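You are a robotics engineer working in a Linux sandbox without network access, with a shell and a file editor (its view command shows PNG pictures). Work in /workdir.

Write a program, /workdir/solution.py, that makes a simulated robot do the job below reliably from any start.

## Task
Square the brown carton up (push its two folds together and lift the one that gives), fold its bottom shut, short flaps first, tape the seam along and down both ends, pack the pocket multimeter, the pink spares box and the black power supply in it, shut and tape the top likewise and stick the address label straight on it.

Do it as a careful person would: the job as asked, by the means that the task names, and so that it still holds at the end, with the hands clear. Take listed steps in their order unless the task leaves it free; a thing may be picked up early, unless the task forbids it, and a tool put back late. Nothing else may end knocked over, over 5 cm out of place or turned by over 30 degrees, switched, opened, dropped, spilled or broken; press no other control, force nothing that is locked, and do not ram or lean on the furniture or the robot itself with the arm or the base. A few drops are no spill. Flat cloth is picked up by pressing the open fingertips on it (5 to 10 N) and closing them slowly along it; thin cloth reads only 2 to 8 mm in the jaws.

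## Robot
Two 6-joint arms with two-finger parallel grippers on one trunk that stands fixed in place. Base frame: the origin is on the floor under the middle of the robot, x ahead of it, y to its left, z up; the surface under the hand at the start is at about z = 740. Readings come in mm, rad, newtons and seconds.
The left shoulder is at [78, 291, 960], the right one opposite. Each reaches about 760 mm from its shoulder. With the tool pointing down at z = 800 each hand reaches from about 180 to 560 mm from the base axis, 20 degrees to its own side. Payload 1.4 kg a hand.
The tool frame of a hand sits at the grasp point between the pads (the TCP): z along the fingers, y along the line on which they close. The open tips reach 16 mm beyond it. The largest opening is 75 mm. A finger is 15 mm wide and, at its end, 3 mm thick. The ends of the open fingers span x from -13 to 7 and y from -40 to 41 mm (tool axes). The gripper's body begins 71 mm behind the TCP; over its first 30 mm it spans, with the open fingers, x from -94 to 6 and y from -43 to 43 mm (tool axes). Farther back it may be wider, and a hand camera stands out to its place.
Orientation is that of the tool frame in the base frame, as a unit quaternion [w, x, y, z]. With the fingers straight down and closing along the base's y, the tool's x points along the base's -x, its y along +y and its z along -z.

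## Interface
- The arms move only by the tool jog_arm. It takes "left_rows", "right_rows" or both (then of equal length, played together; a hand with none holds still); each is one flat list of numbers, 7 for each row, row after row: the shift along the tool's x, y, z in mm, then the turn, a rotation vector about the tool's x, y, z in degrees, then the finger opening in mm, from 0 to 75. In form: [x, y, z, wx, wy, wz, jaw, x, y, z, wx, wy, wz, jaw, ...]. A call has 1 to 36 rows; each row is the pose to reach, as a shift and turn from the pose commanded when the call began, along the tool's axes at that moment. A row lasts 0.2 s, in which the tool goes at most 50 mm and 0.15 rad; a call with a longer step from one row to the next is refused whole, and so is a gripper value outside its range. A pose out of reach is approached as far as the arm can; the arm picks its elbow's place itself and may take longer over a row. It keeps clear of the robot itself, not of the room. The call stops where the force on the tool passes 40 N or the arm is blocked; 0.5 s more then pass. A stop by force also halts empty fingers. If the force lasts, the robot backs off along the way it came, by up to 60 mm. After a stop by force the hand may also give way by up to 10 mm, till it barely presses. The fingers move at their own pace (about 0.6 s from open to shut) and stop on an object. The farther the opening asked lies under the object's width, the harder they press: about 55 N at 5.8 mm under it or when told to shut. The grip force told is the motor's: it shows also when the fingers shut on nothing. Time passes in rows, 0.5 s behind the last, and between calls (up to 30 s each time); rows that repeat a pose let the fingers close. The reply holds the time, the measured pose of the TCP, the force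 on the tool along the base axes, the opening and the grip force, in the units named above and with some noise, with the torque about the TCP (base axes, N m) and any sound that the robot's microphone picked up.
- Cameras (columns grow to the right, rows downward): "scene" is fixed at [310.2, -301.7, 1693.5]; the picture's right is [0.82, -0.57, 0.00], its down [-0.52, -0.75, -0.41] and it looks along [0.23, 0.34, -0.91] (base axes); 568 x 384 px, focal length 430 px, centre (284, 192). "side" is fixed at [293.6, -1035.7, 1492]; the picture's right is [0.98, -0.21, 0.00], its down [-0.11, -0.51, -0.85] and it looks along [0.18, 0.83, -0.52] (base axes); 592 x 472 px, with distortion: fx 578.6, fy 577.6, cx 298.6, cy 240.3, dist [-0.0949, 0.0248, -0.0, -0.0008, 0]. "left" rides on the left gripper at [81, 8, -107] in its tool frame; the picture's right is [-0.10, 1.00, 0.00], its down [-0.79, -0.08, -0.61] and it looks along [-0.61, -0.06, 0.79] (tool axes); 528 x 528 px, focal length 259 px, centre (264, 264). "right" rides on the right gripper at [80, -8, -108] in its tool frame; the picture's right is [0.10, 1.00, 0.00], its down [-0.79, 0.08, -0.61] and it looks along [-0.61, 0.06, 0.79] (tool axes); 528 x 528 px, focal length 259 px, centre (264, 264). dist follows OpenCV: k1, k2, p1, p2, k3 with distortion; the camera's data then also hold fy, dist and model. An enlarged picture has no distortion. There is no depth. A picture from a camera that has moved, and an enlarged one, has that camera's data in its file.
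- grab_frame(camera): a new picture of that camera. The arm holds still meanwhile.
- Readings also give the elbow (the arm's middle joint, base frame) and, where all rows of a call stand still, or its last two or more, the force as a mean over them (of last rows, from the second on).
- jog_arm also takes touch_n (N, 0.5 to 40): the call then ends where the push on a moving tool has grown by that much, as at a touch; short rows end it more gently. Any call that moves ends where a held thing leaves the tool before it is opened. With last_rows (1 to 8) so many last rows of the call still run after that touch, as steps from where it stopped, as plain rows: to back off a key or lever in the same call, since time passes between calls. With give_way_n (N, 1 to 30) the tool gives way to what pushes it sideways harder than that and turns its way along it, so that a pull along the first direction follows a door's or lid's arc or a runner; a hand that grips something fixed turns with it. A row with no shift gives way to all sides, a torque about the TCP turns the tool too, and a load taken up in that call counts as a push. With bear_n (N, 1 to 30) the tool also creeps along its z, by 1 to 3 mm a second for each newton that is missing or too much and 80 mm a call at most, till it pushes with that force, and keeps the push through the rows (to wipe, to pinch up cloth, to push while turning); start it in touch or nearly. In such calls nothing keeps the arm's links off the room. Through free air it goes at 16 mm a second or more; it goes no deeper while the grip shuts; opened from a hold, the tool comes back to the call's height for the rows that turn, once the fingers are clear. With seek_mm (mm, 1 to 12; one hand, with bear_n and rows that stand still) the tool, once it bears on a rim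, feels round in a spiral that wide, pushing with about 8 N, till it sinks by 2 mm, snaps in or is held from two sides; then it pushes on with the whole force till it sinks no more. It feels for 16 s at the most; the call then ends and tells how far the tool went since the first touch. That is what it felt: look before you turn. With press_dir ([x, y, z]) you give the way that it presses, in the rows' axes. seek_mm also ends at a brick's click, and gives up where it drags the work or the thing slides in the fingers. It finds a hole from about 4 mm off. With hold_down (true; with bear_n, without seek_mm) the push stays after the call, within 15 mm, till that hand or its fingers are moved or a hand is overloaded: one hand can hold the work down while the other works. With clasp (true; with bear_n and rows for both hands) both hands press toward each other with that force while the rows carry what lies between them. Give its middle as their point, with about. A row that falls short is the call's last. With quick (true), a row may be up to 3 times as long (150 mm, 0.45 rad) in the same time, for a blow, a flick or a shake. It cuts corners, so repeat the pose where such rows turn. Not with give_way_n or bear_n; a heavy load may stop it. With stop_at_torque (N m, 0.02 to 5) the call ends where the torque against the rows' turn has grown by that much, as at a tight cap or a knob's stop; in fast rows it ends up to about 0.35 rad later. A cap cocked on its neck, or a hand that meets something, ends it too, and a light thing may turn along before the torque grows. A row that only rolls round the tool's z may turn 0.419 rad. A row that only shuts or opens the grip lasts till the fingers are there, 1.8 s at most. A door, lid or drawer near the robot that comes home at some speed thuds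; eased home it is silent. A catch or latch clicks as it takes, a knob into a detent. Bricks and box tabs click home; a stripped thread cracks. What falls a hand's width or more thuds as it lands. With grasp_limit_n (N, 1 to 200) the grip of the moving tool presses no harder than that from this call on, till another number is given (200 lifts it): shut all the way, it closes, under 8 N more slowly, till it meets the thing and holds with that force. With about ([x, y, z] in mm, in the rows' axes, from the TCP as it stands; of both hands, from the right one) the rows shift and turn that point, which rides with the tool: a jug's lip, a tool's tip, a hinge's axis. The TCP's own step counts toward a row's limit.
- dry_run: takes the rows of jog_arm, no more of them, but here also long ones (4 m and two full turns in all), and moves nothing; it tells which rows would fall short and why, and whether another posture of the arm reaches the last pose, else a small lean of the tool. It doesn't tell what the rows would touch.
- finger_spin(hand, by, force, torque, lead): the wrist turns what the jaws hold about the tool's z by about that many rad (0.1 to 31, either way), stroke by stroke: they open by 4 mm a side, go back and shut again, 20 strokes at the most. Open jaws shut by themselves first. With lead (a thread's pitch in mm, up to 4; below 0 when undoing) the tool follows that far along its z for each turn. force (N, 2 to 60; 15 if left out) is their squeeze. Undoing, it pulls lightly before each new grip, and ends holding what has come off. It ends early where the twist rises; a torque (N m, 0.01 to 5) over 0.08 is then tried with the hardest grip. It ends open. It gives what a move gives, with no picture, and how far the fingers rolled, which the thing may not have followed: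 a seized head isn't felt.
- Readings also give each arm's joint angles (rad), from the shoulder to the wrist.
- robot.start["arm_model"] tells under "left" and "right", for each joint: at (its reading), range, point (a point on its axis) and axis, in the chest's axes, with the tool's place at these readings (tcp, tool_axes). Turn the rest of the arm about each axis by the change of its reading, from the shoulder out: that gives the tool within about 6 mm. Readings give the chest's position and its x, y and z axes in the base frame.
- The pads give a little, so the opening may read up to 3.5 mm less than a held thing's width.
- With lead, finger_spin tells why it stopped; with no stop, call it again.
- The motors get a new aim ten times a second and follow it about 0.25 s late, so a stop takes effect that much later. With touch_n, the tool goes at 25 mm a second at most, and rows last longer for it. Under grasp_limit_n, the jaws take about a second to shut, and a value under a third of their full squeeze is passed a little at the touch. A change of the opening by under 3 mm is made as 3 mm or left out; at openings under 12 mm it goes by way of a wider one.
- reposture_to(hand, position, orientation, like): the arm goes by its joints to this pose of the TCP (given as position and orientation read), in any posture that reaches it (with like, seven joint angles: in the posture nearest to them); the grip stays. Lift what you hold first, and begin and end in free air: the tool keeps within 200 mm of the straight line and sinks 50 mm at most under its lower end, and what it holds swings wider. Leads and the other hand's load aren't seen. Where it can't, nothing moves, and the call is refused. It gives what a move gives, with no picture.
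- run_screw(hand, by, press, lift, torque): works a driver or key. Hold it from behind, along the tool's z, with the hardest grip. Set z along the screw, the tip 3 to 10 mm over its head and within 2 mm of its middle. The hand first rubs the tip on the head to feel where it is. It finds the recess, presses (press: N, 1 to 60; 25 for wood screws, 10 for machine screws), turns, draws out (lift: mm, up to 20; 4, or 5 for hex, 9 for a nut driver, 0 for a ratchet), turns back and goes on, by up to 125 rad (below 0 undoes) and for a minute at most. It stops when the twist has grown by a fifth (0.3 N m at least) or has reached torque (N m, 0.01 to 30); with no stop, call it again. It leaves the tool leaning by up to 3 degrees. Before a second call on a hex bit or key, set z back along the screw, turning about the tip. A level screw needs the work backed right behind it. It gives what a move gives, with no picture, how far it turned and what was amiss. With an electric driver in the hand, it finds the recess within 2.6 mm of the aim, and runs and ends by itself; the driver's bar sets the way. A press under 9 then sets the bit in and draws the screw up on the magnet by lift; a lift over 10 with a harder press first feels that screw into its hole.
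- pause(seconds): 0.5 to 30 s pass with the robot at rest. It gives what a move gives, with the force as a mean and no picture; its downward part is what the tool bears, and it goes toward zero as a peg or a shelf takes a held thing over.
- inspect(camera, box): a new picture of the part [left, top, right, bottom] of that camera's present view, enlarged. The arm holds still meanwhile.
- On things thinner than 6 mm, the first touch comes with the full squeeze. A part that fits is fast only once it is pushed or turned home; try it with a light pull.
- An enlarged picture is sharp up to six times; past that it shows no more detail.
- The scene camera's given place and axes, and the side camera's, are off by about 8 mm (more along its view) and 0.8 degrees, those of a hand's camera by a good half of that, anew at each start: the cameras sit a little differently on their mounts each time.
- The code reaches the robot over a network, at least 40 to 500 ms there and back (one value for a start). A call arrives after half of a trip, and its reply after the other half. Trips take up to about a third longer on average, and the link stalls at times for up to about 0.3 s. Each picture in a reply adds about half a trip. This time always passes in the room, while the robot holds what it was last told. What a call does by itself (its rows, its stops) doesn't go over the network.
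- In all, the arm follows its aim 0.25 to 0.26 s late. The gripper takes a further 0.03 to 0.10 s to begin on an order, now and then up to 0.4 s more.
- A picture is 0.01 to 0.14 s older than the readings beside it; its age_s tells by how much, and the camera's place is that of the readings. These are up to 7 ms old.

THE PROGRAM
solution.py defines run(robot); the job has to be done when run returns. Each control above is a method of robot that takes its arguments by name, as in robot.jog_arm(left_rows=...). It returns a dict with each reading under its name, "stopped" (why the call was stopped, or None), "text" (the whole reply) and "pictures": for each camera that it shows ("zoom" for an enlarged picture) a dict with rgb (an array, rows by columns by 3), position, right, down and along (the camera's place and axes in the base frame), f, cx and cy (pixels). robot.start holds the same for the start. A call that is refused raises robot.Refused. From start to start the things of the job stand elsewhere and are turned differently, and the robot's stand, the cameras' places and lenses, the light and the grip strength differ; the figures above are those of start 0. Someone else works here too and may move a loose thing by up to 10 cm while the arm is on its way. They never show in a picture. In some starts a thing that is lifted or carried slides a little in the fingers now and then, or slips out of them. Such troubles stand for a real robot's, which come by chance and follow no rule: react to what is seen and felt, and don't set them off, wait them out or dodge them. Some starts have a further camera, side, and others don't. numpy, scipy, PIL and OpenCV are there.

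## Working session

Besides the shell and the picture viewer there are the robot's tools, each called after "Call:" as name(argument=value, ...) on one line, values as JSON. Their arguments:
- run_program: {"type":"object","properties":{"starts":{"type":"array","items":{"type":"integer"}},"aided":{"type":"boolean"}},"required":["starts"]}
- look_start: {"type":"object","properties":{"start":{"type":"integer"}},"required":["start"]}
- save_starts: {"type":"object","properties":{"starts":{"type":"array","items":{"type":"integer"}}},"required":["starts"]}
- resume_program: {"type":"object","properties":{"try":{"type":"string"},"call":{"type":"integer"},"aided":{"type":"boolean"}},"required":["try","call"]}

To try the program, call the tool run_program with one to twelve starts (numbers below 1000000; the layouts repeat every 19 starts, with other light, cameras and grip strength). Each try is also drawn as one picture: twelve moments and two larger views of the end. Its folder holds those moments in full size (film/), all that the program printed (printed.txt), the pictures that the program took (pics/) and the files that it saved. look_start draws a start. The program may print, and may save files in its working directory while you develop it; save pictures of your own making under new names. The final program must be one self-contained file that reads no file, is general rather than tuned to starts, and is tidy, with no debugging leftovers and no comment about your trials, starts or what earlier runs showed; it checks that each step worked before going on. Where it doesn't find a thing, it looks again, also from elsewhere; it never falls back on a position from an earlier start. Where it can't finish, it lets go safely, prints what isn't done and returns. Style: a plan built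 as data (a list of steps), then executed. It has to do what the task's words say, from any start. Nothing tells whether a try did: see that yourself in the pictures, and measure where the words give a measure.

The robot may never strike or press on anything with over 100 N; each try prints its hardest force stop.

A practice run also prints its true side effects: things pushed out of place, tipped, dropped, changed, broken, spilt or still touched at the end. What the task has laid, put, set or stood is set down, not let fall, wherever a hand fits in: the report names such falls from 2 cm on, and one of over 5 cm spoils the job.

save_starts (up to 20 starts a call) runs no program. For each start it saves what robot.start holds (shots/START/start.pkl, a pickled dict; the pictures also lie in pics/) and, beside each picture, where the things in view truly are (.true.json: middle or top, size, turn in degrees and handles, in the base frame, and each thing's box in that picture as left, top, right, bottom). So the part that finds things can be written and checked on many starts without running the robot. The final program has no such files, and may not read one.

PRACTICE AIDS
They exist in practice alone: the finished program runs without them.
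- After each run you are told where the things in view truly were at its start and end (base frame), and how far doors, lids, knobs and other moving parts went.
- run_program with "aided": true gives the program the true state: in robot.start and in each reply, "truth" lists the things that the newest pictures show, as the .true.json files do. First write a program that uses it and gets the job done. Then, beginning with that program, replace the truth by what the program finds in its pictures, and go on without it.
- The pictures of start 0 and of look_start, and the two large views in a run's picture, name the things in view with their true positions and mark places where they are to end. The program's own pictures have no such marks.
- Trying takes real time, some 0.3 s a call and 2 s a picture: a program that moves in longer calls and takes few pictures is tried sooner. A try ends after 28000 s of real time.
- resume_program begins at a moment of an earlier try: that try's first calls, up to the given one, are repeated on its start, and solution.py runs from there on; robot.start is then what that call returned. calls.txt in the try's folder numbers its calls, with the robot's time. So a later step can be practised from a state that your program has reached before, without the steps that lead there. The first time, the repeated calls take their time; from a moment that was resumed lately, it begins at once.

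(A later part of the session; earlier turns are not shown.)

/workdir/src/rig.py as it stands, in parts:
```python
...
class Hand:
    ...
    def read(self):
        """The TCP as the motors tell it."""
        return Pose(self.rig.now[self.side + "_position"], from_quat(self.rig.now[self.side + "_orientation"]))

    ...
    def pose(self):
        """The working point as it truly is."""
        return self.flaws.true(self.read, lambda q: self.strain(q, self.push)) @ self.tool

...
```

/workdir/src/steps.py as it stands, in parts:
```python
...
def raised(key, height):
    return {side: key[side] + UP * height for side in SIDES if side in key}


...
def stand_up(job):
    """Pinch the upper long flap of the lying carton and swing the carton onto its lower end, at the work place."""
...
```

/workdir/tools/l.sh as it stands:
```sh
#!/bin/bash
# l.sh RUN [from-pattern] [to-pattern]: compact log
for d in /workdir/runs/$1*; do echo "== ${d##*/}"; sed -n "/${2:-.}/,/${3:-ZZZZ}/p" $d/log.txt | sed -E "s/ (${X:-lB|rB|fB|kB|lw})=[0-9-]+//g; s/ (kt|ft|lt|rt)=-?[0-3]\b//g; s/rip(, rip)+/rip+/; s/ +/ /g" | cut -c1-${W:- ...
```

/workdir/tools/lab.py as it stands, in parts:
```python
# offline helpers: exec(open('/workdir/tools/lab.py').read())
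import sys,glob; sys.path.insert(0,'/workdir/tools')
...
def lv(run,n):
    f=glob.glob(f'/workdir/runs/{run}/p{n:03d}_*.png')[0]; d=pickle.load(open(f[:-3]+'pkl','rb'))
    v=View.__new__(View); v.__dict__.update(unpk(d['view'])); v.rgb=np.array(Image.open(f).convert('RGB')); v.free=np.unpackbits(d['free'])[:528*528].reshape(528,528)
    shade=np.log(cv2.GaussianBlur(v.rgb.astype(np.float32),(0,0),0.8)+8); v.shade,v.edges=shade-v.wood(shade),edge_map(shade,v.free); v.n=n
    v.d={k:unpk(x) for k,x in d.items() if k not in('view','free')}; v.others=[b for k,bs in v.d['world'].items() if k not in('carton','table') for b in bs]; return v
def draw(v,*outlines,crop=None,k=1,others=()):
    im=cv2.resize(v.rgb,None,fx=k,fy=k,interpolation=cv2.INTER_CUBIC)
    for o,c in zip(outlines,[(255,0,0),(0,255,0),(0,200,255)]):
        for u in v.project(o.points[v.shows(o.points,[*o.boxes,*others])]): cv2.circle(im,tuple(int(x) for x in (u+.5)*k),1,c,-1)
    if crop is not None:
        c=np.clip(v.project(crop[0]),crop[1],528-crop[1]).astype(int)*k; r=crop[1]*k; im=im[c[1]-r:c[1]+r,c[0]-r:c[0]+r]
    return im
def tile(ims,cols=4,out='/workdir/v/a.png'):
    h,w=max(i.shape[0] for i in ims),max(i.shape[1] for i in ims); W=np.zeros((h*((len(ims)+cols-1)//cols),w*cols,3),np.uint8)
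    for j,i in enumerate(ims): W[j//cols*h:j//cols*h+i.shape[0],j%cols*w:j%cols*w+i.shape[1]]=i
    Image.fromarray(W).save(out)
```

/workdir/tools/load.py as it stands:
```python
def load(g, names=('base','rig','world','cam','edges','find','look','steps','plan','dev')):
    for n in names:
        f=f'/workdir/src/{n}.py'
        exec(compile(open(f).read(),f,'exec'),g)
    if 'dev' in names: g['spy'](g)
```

Call:
resume_program(try="056_start0", call=220, aided=true)

```text
start 0: the program ran to its end; ended at 1226 s after 257 calls; force stops 0; side effects: ship carton is still touched; ship carton front top is still touched; picture: runs/057_start0/film.png
truly, at the start (base frame, mm): pocket multimeter middle [516.0, 271.0, 754.0], turned -132.0 degrees; brown carton inside top [474.0, -66.0, 818.0], turned -89.0 degrees; pink spares box middle [389.0, 198.0, 754.0], turned 136.0 degrees; black power supply middle [501.0, 120.0, 755.0], turned 1.0 degrees; address label middle [629.0, 182.0, 815.0], turned -87.0 degrees; brown carton front bottom flap middle [430.0, -67.0, 742.0], turned to 0.0 degrees (shut 90.0, open 0.0); brown carton left bottom flap middle [433.0, -32.0, 748.0], turned to 0.0 degrees (shut 90.0, open 0.0); brown carton back bottom flap middle [432.0, -217.0, 751.0], turned to 0.0 degrees (shut 90.0, open 0.0); brown carton right bottom flap middle [436.0, -252.0, 744.0], turned to -0.0 degrees (shut 90.0, open 0.0); brown carton left wall middle [516.0, -31.0, 748.0], turned to 2.0 degrees (shut 90.0, open 0.0); brown carton back wall middle [518.0, -216.0, 751.0], turned to 178.0 degrees (shut 90.0, open 0.0); brown carton right wall middle [519.0, -251.0, 744.0], turned to 2.0 degrees (shut 90.0, open 0.0); brown carton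 left top flap middle [598.0, -29.0, 748.0], turned to 0.0 degrees (shut 90.0, open 0.0); brown carton front top flap middle [602.0, -65.0, 742.0], turned to 0.0 degrees (shut 90.0, open 0.0); brown carton back top flap middle [605.0, -214.0, 751.0], turned to 0.0 degrees (shut 90.0, open 0.0); brown carton right top flap middle [601.0, -250.0, 744.0], turned to -0.0 degrees (shut 90.0, open 0.0)
truly, at the end (base frame, mm): brown carton middle [505.0, -139.0, 790.0], turned -60.0 degrees; pocket multimeter middle [465.0, -149.0, 762.0], turned 30.0 degrees; pink spares box middle [440.0, -242.0, 761.0], turned 39.0 degrees; address label middle [629.0, 182.0, 815.0], turned -87.0 degrees; brown carton front top flap middle [472.0, -158.0, 838.0], turned to 90.3 degrees (shut 90.0, open 0.0); brown carton back top flap middle [408.0, -202.0, 838.0], turned to 90.2 degrees (shut 90.0, open 0.0); brown carton left top flap middle [405.0, -115.0, 834.0], turned to 90.0 degrees (shut 90.0, open 0.0); brown carton right top flap middle [476.0, -244.0, 834.0], turned to 90.0 degrees (shut 90.0, open 0.0); brown carton front bottom flap middle [472.0, -158.0, 742.0], turned to 90.0 degrees (shut 90.0, open 0.0); brown carton left wall middle [384.0, -83.0, 790.0], turned to 87.5 degrees (shut 90.0, open 0.0); brown carton left bottom flap middle [405.0, -115.0, 745.0], turned to 89.7 degrees (shut 90.0, open 0.0); brown carton back wall middle [375.0, -221.0, 790.0], turned to 92.5 degrees (shut 90.0, open 0.0); brown carton right wall middle [496.0, -277.0, 790.0], turned to 87.5 degrees (shut 90.0, open 0.0); brown carton back bottom flap middle [408.0, -202.0, 742.0], turned to 90.0 degrees (shut 90.0, open 0.0); brown carton right bottom flap middle [476.0, -244.0, 745.0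], turned to 89.7 degrees (shut 90.0, open 0.0); carton leaflet middle [808.0, -138.0, 873.0], turned -85.0 degrees
truly, parts that move: brown carton front bottom flap turns from 90 (shut) to 0 (open) degrees: 0 at the start, -1.4 to 90.4 on the way, 90 at the end; brown carton left bottom flap turns from 90 (shut) to 0 (open) degrees: 0 at the start, 0 to 91.8 on the way, 89.7 at the end; brown carton back bottom flap turns from 90 (shut) to 0 (open) degrees: 0 at the start, 0 to 90.4 on the way, 90 at the end; brown carton right bottom flap turns from 90 (shut) to 0 (open) degrees: -0 at the start, -0 to 90.7 on the way, 89.7 at the end; brown carton left wall turns from 90 (shut) to 0 (open) degrees: 2 at the start, 2 to 88.3 on the way, 87.5 at the end; brown carton back wall turns from 90 (shut) to 0 (open) degrees: 178 at the start, 91.7 to 178 on the way, 92.5 at the end; brown carton right wall turns from 90 (shut) to 0 (open) degrees: 2 at the start, 2 to 88.3 on the way, 87.5 at the end; brown carton left top flap turns from 90 (shut) to 0 (open) degrees: 0 at the start, 0 to 122.3 on the way, 90 at the end
tape the top: a hand was stopped: out of reach
fold the top's long flaps: the long flaps are caught
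```

```bash
cd /workdir && W=170 tools/l.sh 057
```

```text
== 057_start0
 see box p1 e0.41 d0.1 moved [2.2 0.1] skew 2/2 [93 88 90 90] 1s
orange [3.1 1.9 1.7 5.7 5.7 6. 6.2 6.4 6.5 6.7 6.7 6.7 6.7 6.5 7. ] [nan nan nan] [nan nan nan] lm0,0,1 F-3,1,-1 rm0,0,0 F1,0,0 C 354 -218 864 -50 90
 see box p5 e0.38 d0.1 moved [0.3 0.1] skew 2/2 [93 88 89 90] 1s
orange [3.1 1.9 1.7 5.7 5.7 6. 6.2 6.4 6.5 6.7 6.7 6.7 6.7 6.5 7. ] [nan nan nan] [nan nan nan] lm0,0,0 F1,0,0 rm0,0,0 F1,0,0 C 354 -218 864 -50 90
 see box p9 e0.36 d0.1 moved [2.5 0.1] skew 2/2 [93 88 89 90] 1s
orange [3.1 1.9 1.7 5.7 5.7 6. 6.2 6.4 6.5 6.7 6.7 6.7 6.7 6.5 7. ] [nan nan nan] [nan nan nan] lm0,1,0 F-3,1,1 rm0,0,0 F1,0,0 C 354 -218 864 -50 90
 see box p13 e0.51 d0.4 moved [2.8 0.8] skew 3/2 [93 88 89 90] 1s
clasp lm-5,7,-10 F-7,9,0 rm7,-5,-2 F9,-10,0 C 353 -220 864 -48 90
roll lm-5,6,-12 F-6,7,-2 rm7,-5,-4 F8,-8,-1 C 336 -231 892 -49 99
roll lm-4,5,-11 F-6,8,-1 rm5,-7,-5 F2,-7,0 C 475 -140 797 -57 60
roll lm9,-12,23 F1,-1,-1 rm-18,14,8 F3,-1,0 C 478 -98 790 -64 90
roll lm9,-15,28 F-1,0,3 rm-17,12,9 F-2,1,0 C 478 -98 790 -64 90
roll lm11,-34,68 F-5,-2,13 rm-16,10,7 F-3,1,0 lt=15 C 511 -87 790 -68 90
roll lm11,-31,64 F-4,0,18 rm0,0,1 F-3,1,0 lt=15 C 505 -76 812 -68 91
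 see box p15 e0.51 d0.2 moved [85.5 8.7] skew -2/2 [0 2 0 1] 1s
 see box p15 e0.18 d0.8 UNSURE moved [10.7 28.8] skew -2/2 [ 2 0 -5 1] 1s
MARK up call 252 t=656
 see box p17 e0.53 d0.3 moved [1.3 0.8] skew -3/2 [0 2 1 1] 1s
slid lm-4,5,-8 F-7,13,1 rm7,-4,-2 F5,-10,0 C 501 -130 791 -62 90
 see box p19 e0.47 d0.1 moved [4.5 2.1] skew -2/2 [0 1 0 2] 1s
MARK slid call 266 t=699
 see multimeter p21 e0.44 c0.31 d0.3 moved [0.4 0.1] 
took pocket multimeter 54.9 lm0,0,0 F0,0,1 rm0,0,0 F0,0,0 C 499 -130 790 -63 90
held 62.4 [ 0.2 1. -2.3] 4.8 lm0,0,-1 F-1,0,-3 rm0,0,0 F0,0,0 C 499 -130 790 -63 90
held 66.1 [ 0.1 0.3 -2. ] -1.2 lm-2,1,-1 F2,-2,-1 rm0,-1,0 F0,0,0 C 499 -130 790 -63 90
 see multimeter p24 e0.45 c0.33 d0.3 moved [3.4 0.1] 
 see multimeter p25 e0.49 c0.58 d0.3 moved [1.8 0. ] 
took pocket multimeter 54.9 lm0,0,0 F1,0,0 rm0,0,1 F0,1,1 C 499 -130 790 -63 90
held 56.0 [-8.6 -1.4 10.1] -7.8 lm0,0,0 F1,0,0 rm0,-1,-2 F1,2,-2 C 499 -130 790 -63 90
 see box p27 e0.31 d0.5 moved [1.6 0.6] skew -2/2 [1 1 0 2] 1s
 see box p28 e0.37 d0.4 moved [1.2 0.4] skew -3/2 [1 0 1 1] 1s
held 60.6 [-0.7 -0.8 -0.1] 0.1 lm0,0,0 F0,0,0 rm0,-1,0 F-4,0,-3 C 499 -130 790 -63 90
in lm0,0,0 F0,0,0 rm0,-1,0 F0,0,0 C 499 -130 790 -63 90
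in lm0,0,0 F0,0,0 rm0,-1,0 F-2,-1,-1 C 499 -130 790 -63 90
in lm0,0,0 F0,0,0 rm0,0,1 F-4,0,-1 C 499 -130 790 -63 90
in lm0,0,0 F0,0,0 rm0,0,1 F-3,-1,-1 C 499 -130 790 -63 90
in lm0,0,0 F0,0,0 rm0,-2,-1 F3,1,-2 C 499 -130 790 -63 90
down 54.9 lm0,0,0 F0,0,0 rm2,-1,1 F-1,0,0 C 499 -130 790 -63 90
held 62.6 [-11.8 1.6 10.9] -3.6 lm0,0,0 F0,0,0 rm2,-1,1 F-1,0,0 C 499 -130 790 -63 90
out lm0,0,0 F0,0,0 rm1,0,-1 F2,1,-1 C 502 -129 790 -62 90
MARK pm call 307 t=794
 see box p32 e0.64 c0.68 d0.3 moved [1. 0.] 
took pink spares box 48.7 lm0,0,0 F0,0,0 rm0,0,1 F0,0,0 C 502 -129 790 -62 90
held 63.8 [-1.4 0.5 3.2] 0.1 lm0,0,0 F0,0,0 rm1,0,-1 F-1,0,-2 C 502 -129 790 -62 90
 see box p34 e0.36 d0.4 moved [3.8 2.6] skew -1/2 [1 1 1 1] 1s
held 65.7 [-2.6 -0. 2.8] -0.7 lm0,0,0 F0,0,0 rm2,-1,1 F2,1,0 C 502 -129 790 -62 90
in lm0,0,0 F0,0,0 rm1,-1,1 F1,0,1 C 502 -129 790 -62 90
in lm0,0,0 F0,0,0 rm0,0,1 F0,0,1 C 505 -141 790 -60 90
in lm0,0,0 F0,0,0 rm2,0,1 F0,-1,0 C 505 -140 790 -60 90
in lm0,0,0 F0,0,0 rm0,1,3 F-4,-1,5 C 505 -140 790 -61 90
in lm0,0,0 F0,0,0 rm1,0,0 F-2,-1,0 C 505 -140 790 -61 90
down 48.7 lm0,0,0 F0,0,0 rm9,2,10 F-2,-1,12 C 505 -140 790 -61 90
held 51.0 [-10.5 0.5 -2.1] -7.5 lm0,0,0 F0,0,0 rm9,2,10 F-2,-1,12 C 505 -140 790 -61 90
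out lm0,0,0 F0,0,0 rm0,-2,-1 F0,1,-1 C 504 -140 790 -61 90
MARK pp call 329 t=835
 see supply p38 e0.80 c0.76 d0.4 moved [0.9 1. ] 
took black power supply 44.8 lm0,0,-1 F-2,1,0 rm1,-1,0 F0,0,0 C 504 -140 790 -61 90
held 81.2 [-1.7 0.4 -0.8] 0.6 lm-1,0,-2 F1,0,-3 rm1,-1,0 F1,0,0 C 504 -140 790 -61 90
held 86.9 [-1.3 0.1 -0.1] 0.6 lm-1,1,-1 F5,-2,-2 rm1,-1,0 F0,0,0 C 504 -140 790 -61 90
 see supply p41 e0.70 c0.65 d0.4 moved [1.3 0.7] 
 see supply p42 e0.71 c0.80 d0.4 moved [0.8 0.1] 
took black power supply 44.8 lm0,0,-1 F1,0,0 rm0,0,0 F0,0,0 C 504 -140 790 -61 90
held 62.8 [ 0.5 0.3 -1.7] -0.9 lm0,0,-1 F1,0,0 rm-1,-1,-2 F0,1,-3 C 504 -140 790 -61 90
 see box p44 e0.32 d0.5 moved [9.2 0.7] skew -1/2 [1 1 0 1] 1s
 see box p45 e0.56 d0.2 moved [8.2 0.6] skew -2/2 [2 1 0 0] 1s
held 50.6 [ 0.1 -1.1 -1.1] -2.0 lm0,0,-1 F1,0,0 rm0,-2,-1 F-3,0,-3 C 504 -140 790 -61 90
in lm0,0,-1 F0,0,0 rm1,-2,0 F0,0,0 C 504 -140 790 -61 90
in lm0,0,-1 F0,0,0 rm0,-1,1 F-2,-1,0 C 504 -140 790 -61 90
in lm0,0,-1 F1,0,0 rm1,-1,0 F-4,0,-1 C 504 -140 790 -61 90
in lm0,0,-1 F1,0,0 rm1,-1,1 F-3,-1,-1 C 504 -140 790 -61 90
in lm0,0,-1 F0,0,0 rm19,2,3 F-2,0,5 C 504 -140 790 -61 90
down 44.8 lm0,0,-1 F0,0,0 rm42,10,11 F0,2,20 ft=-15 C 504 -140 790 -61 90
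held 56.5 [-0.2 -0.7 -1.3] 1.5 lm0,0,-1 F0,0,0 rm42,10,11 F0,2,20 ft=-15 C 504 -140 790 -61 90
out lm0,0,0 F0,0,0 rm1,-1,-1 F0,0,-1 ft=-4 C 504 -140 790 -61 90
MARK ps call 370 t=926
 see box p49 e0.55 d0.2 moved [1.8 0.4] skew -3/2 [-1 -1 0 -2] ft=-4 1s
fold lm0,2,0 F-1,3,2 rm1,-2,-1 F1,-3,1 ft=-4 lt=25 rt=24 C 504 -140 790 -61 90
fold lm0,2,-1 F-3,5,4 rm2,-4,-2 F-5,-2,2 ft=-4 lt=59 rt=59 C 504 -140 790 -61 90
fold lm1,2,-1 F2,-2,3 rm3,-4,-2 F-3,0,4 ft=-4 lt=102 rt=104 C 504 -140 790 -61 90
fold lm7,-12,7 F0,-1,7 rm2,-1,-1 F1,2,2 ft=-4 lt=122 rt=140 C 504 -140 790 -61 90
 see box p51 e0.61 d0.1 moved [1.2 0.2] skew -2/2 [74 84 1 -3] ft=-4 lt=74 rt=84 2s
MARK short2 call 386 t=976
 see box p53 e0.52 d0.1 moved [1.1 0.7] skew -4/2 [75 80 0 -3] ft=-4 lt=74 rt=84 1s
held 2.8 lm0,1,-1 F-1,1,0 rm1,-1,2 F0,0,2 ft=-4 lt=94 rt=94 C 504 -140 790 -61 90
tucked lm-1,0,-1 F3,-2,4 rm1,0,2 F0,0,2 ft=60 lt=94 rt=94 C 504 -139 790 -61 90
 see box p55 e0.57 d0.1 moved [1.7 0.3] skew -3/3 [90 86 0 33] ft=31 lt=88 rt=84 1s
MARK tuck2 call 399 t=1014
 see box p57 e0.53 d0.6 moved [2.7 1. ] skew -2/3 [90 86 -2 35] ft=31 lt=88 rt=84 1s
fold lm4,2,-1 F6,3,9 rm-4,-3,0 F-6,-1,-1 kt=4 ft=51 lt=89 rt=85 C 504 -140 790 -61 90
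fold lm-3,2,-6 F1,3,13 rm-2,-2,0 F-5,-1,-1 kt=6 ft=90 lt=90 rt=90 C 504 -140 790 -61 90
fold lm-4,3,-5 F3,4,11 rm1,-2,-2 F-10,-2,4 kt=43 ft=90 lt=90 rt=90 C 506 -138 790 -60 90
fold lm-3,4,-5 F2,0,14 rm-1,-3,-2 F-1,-1,7 kt=90 ft=90 lt=90 rt=90 C 506 -138 790 -60 90
 see box p59 e0.57 d0.2 moved [1.2 0.4] skew -3/2 [90 88 52 53] kt=53 ft=53 lt=89 rt=89 1s
MARK long2 call 415 t=1058
 see gun p61 e0.71 c0.41 d0.1 moved [0.9 0.2] 
took tape gun 21.8 lm0,0,0 F1,0,0 rm0,0,0 F0,1,0 kt=53 ft=53 lt=89 rt=89 C 506 -138 790 -60 90
held 67.6 [-0.3 0.1 -0.6] -0.5 lm0,0,0 F1,0,0 rm0,-2,-2 F0,0,-5 kt=53 ft=53 lt=89 rt=89 C 506 -138 790 -60 90
 see box p63 e0.39 d0.3 moved [4.7 0.2] skew -3/2 [89 88 52 55] kt=53 ft=53 lt=89 rt=89 1s
held 67.4 [-0.5 -0.8 -4.6] -3.8 lm-9,10,-9 F-4,4,24 rm1,-2,1 F1,-1,-4 kt=90 ft=90 lt=90 rt=90 C 506 -138 790 -60 90
tape [135. 0.3 -53.2] lm-9,10,-9 F-4,4,23 rm1,-1,1 F2,-1,-4 kt=90 ft=90 lt=90 rt=90 C 506 -138 790 -60 90
tape [130.6 1.8 -51.9] rip lm-9,10,-9 F-5,6,24 rm6,-7,2 F4,-6,-2 kt=90 ft=90 lt=90 rt=90 C 506 -138 790 -60 90
tape [129.5 2.1 -3.6] snap, rip lm-9,10,-9 F-5,5,23 rm6,-6,1 F3,-4,-5 kt=90 ft=90 lt=90 rt=90 C 506 -138 790 -60 90
tape [105. 1.6 23.2] lm-9,9,-9 F-4,4,24 rm2,0,3 F3,-2,-5 kt=90 ft=90 lt=90 rt=90 C 506 -138 790 -60 90
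tape [106.7 1.8 16.5] rip lm-8,9,-9 F-4,3,24 rm3,-1,3 F1,-1,7 kt=90 ft=90 lt=90 rt=90 C 506 -138 790 -60 90
tape [82.1 1. 16.9] rip lm-8,9,-9 F-5,4,24 rm-1,3,1 F3,-2,7 kt=90 ft=90 lt=90 rt=90 C 506 -138 790 -60 90
tape [ 9.4 1.4 16.7] rip+ lm-8,9,-9 F-4,5,24 rm1,1,1 F2,-1,6 kt=90 ft=90 lt=90 rt=90 C 506 -138 790 -60 90
tape [-92.9 1. 13.3] rip+ lm-4,1,-1 F1,1,23 rm-1,3,-2 F-1,-1,4 kt=90 ft=90 lt=90 rt=90 C 506 -138 790 -60 90
tape [-101.1 1.2 12.2] rip lm-4,1,-1 F0,2,24 rm0,3,-3 F0,-3,4 kt=90 ft=90 lt=90 rt=90 C 506 -138 790 -60 90
tape [-109.1 2.9 12.3] lm-5,1,-1 F0,0,23 rm0,5,-3 F-1,-2,3 kt=90 ft=90 lt=90 rt=90 C 506 -138 790 -60 90
tape [-139.5 7.1 -9.4] lm-5,1,-1 F0,1,23 rm-7,27,-25 F-1,-2,-3 kt=90 ft=90 lt=90 rt=90 C 506 -138 790 -60 90
tape [-125.3 1.7 -7.9] rip lm-5,0,-1 F1,2,23 rm1,2,0 F-3,6,-3 kt=90 ft=90 lt=90 rt=90 C 506 -138 790 -60 90
tape [-124.7 1.5 -54.4] rip, snap, rip lm-5,0,-1 F1,1,23 rm1,2,0 F-4,6,-3 kt=90 ft=90 lt=90 rt=90 C 506 -138 790 -60 90
tape [-206.4 2.3 -54.3] lm-5,0,-1 F1,1,23 rm2,2,4 F2,5,-5 kt=90 ft=90 lt=90 rt=90 C 506 -138 790 -60 90
 !! call 450 None ['right hand out of reach, approached as far as the arm can: row 3 (row 3: the arm would meet the other arm; short by 19.0 mm and 0.0 rad)']
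TROUBLE tape2 a hand was stopped: out of reach
 at lm-5,0,-1 F1,3,23 rm0,0,0 F0,0,-8 kt=90 ft=90 lt=90 rt=90 C 506 -138 790 -60 90
MARK trouble1 call 451 t=1157
held 66.0 [-0.6 1. 1.2] 1.0 lm1,-1,0 F1,1,1 rm1,-2,2 F-3,4,-4 kt=90 ft=90 lt=90 rt=90 C 506 -138 790 -60 90
 see gun p67 e0.70 c0.32 d0.1 moved [1.3 0.8] 
 see box p68 e0.44 d0.2 moved [4.9 0.9] skew -3/2 [89 88 24 75] kt=90 ft=90 lt=90 rt=90 2s
 see box p68 e0.35 d0.2 moved [5.6 0.9] skew -3/2 [ 0 0 24 75] kt=90 ft=90 lt=90 rt=90 2s
 see box p68 e0.26 d0.8 UNSURE moved [14.1 0.9] skew -2/2 [-1 -1 67 57] kt=90 ft=90 lt=90 rt=90 2s
 see box p68 e0.15 d0.4 UNSURE moved [14.6 0.3] skew -2/2 [ 5 43 0 7] kt=90 ft=90 lt=90 rt=90 2s
 see box p70 e0.40 d1.0 moved [3.6 1.2] skew -0/2 [88 86 24 79] kt=90 ft=90 lt=90 rt=90 1s
fold lm-2,1,1 F0,0,1 rm0,-1,0 F-3,0,0 kt=90 ft=90 lt=90 rt=90 C 506 -138 790 -60 90
fold lm-3,6,-6 F0,5,15 rm0,-1,0 F-2,0,0 kt=90 ft=90 lt=90 rt=90 C 506 -138 790 -60 90
fold lm-6,4,-5 F4,2,14 rm23,2,-4 F-2,0,0 kt=90 ft=90 lt=90 rt=90 C 505 -139 790 -60 90
TROUBLE long2 the long flaps are caught
 at lm-6,4,-5 F4,2,14 rm23,2,-4 F-2,0,0 kt=90 ft=90 lt=90 rt=90 C 505 -139 790 -60 90
MARK trouble2 call 477 t=1226
```

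```bash
cd /workdir
cat > /tmp/w/a.py <<'E'
exec(open('/workdir/tools/lab.py').read())
ims=[]
for k in (26,29,30,31,36,37,47,48):
    v=lv('057_start0',k); h=v.d['hands']['right']; o=[]
    if h.held: o=[CLOSE_LOOKS[h.held].at(v.pose@(v.mount@h.flaws.slip).inv()@h.tool@HOLDS[h.held].point.inv())]
    im=draw(v,*o)[20:400,60:480].copy(); cv2.putText(im,str(k),(5,20),0,.7,(0,255,0),2); ims.append(im)
tile(ims,4)
E
python3 /tmp/w/a.py
```

```text
(no output)
```

View /workdir/v/a.png

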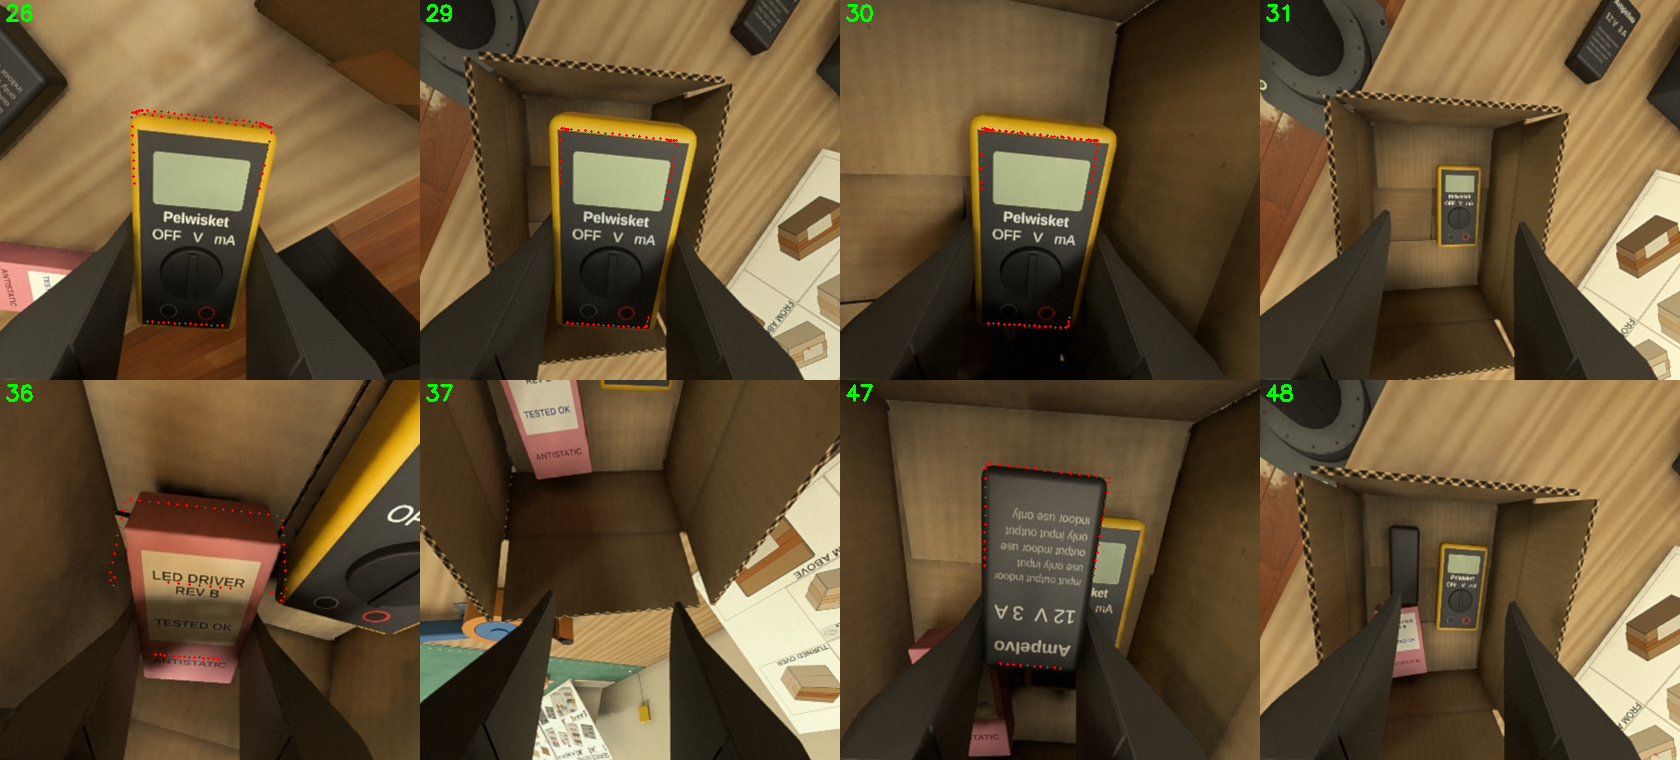

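```bash
cd /workdir; ls; wc -l src/*.py tools/*
```

```text
old
pics
runs
shots
solution.py
src
start0
tools
v
    112 src/base.py
    130 src/cam.py
    135 src/dev.py
    160 src/edges.py
    101 src/find.py
    180 src/look.py
     99 src/plan.py
    321 src/rig.py
    616 src/steps.py
    173 src/world.py
      0 tools/__pycache__
     59 tools/fake.py
      8 tools/go.py
      3 tools/l.sh
     29 tools/lab.py
     21 tools/layouts.pkl
      5 tools/load.py
      3 tools/logs.sh
     12 tools/mont.py
     16 tools/moves.py
      4 tools/show.sh
   2187 total
```

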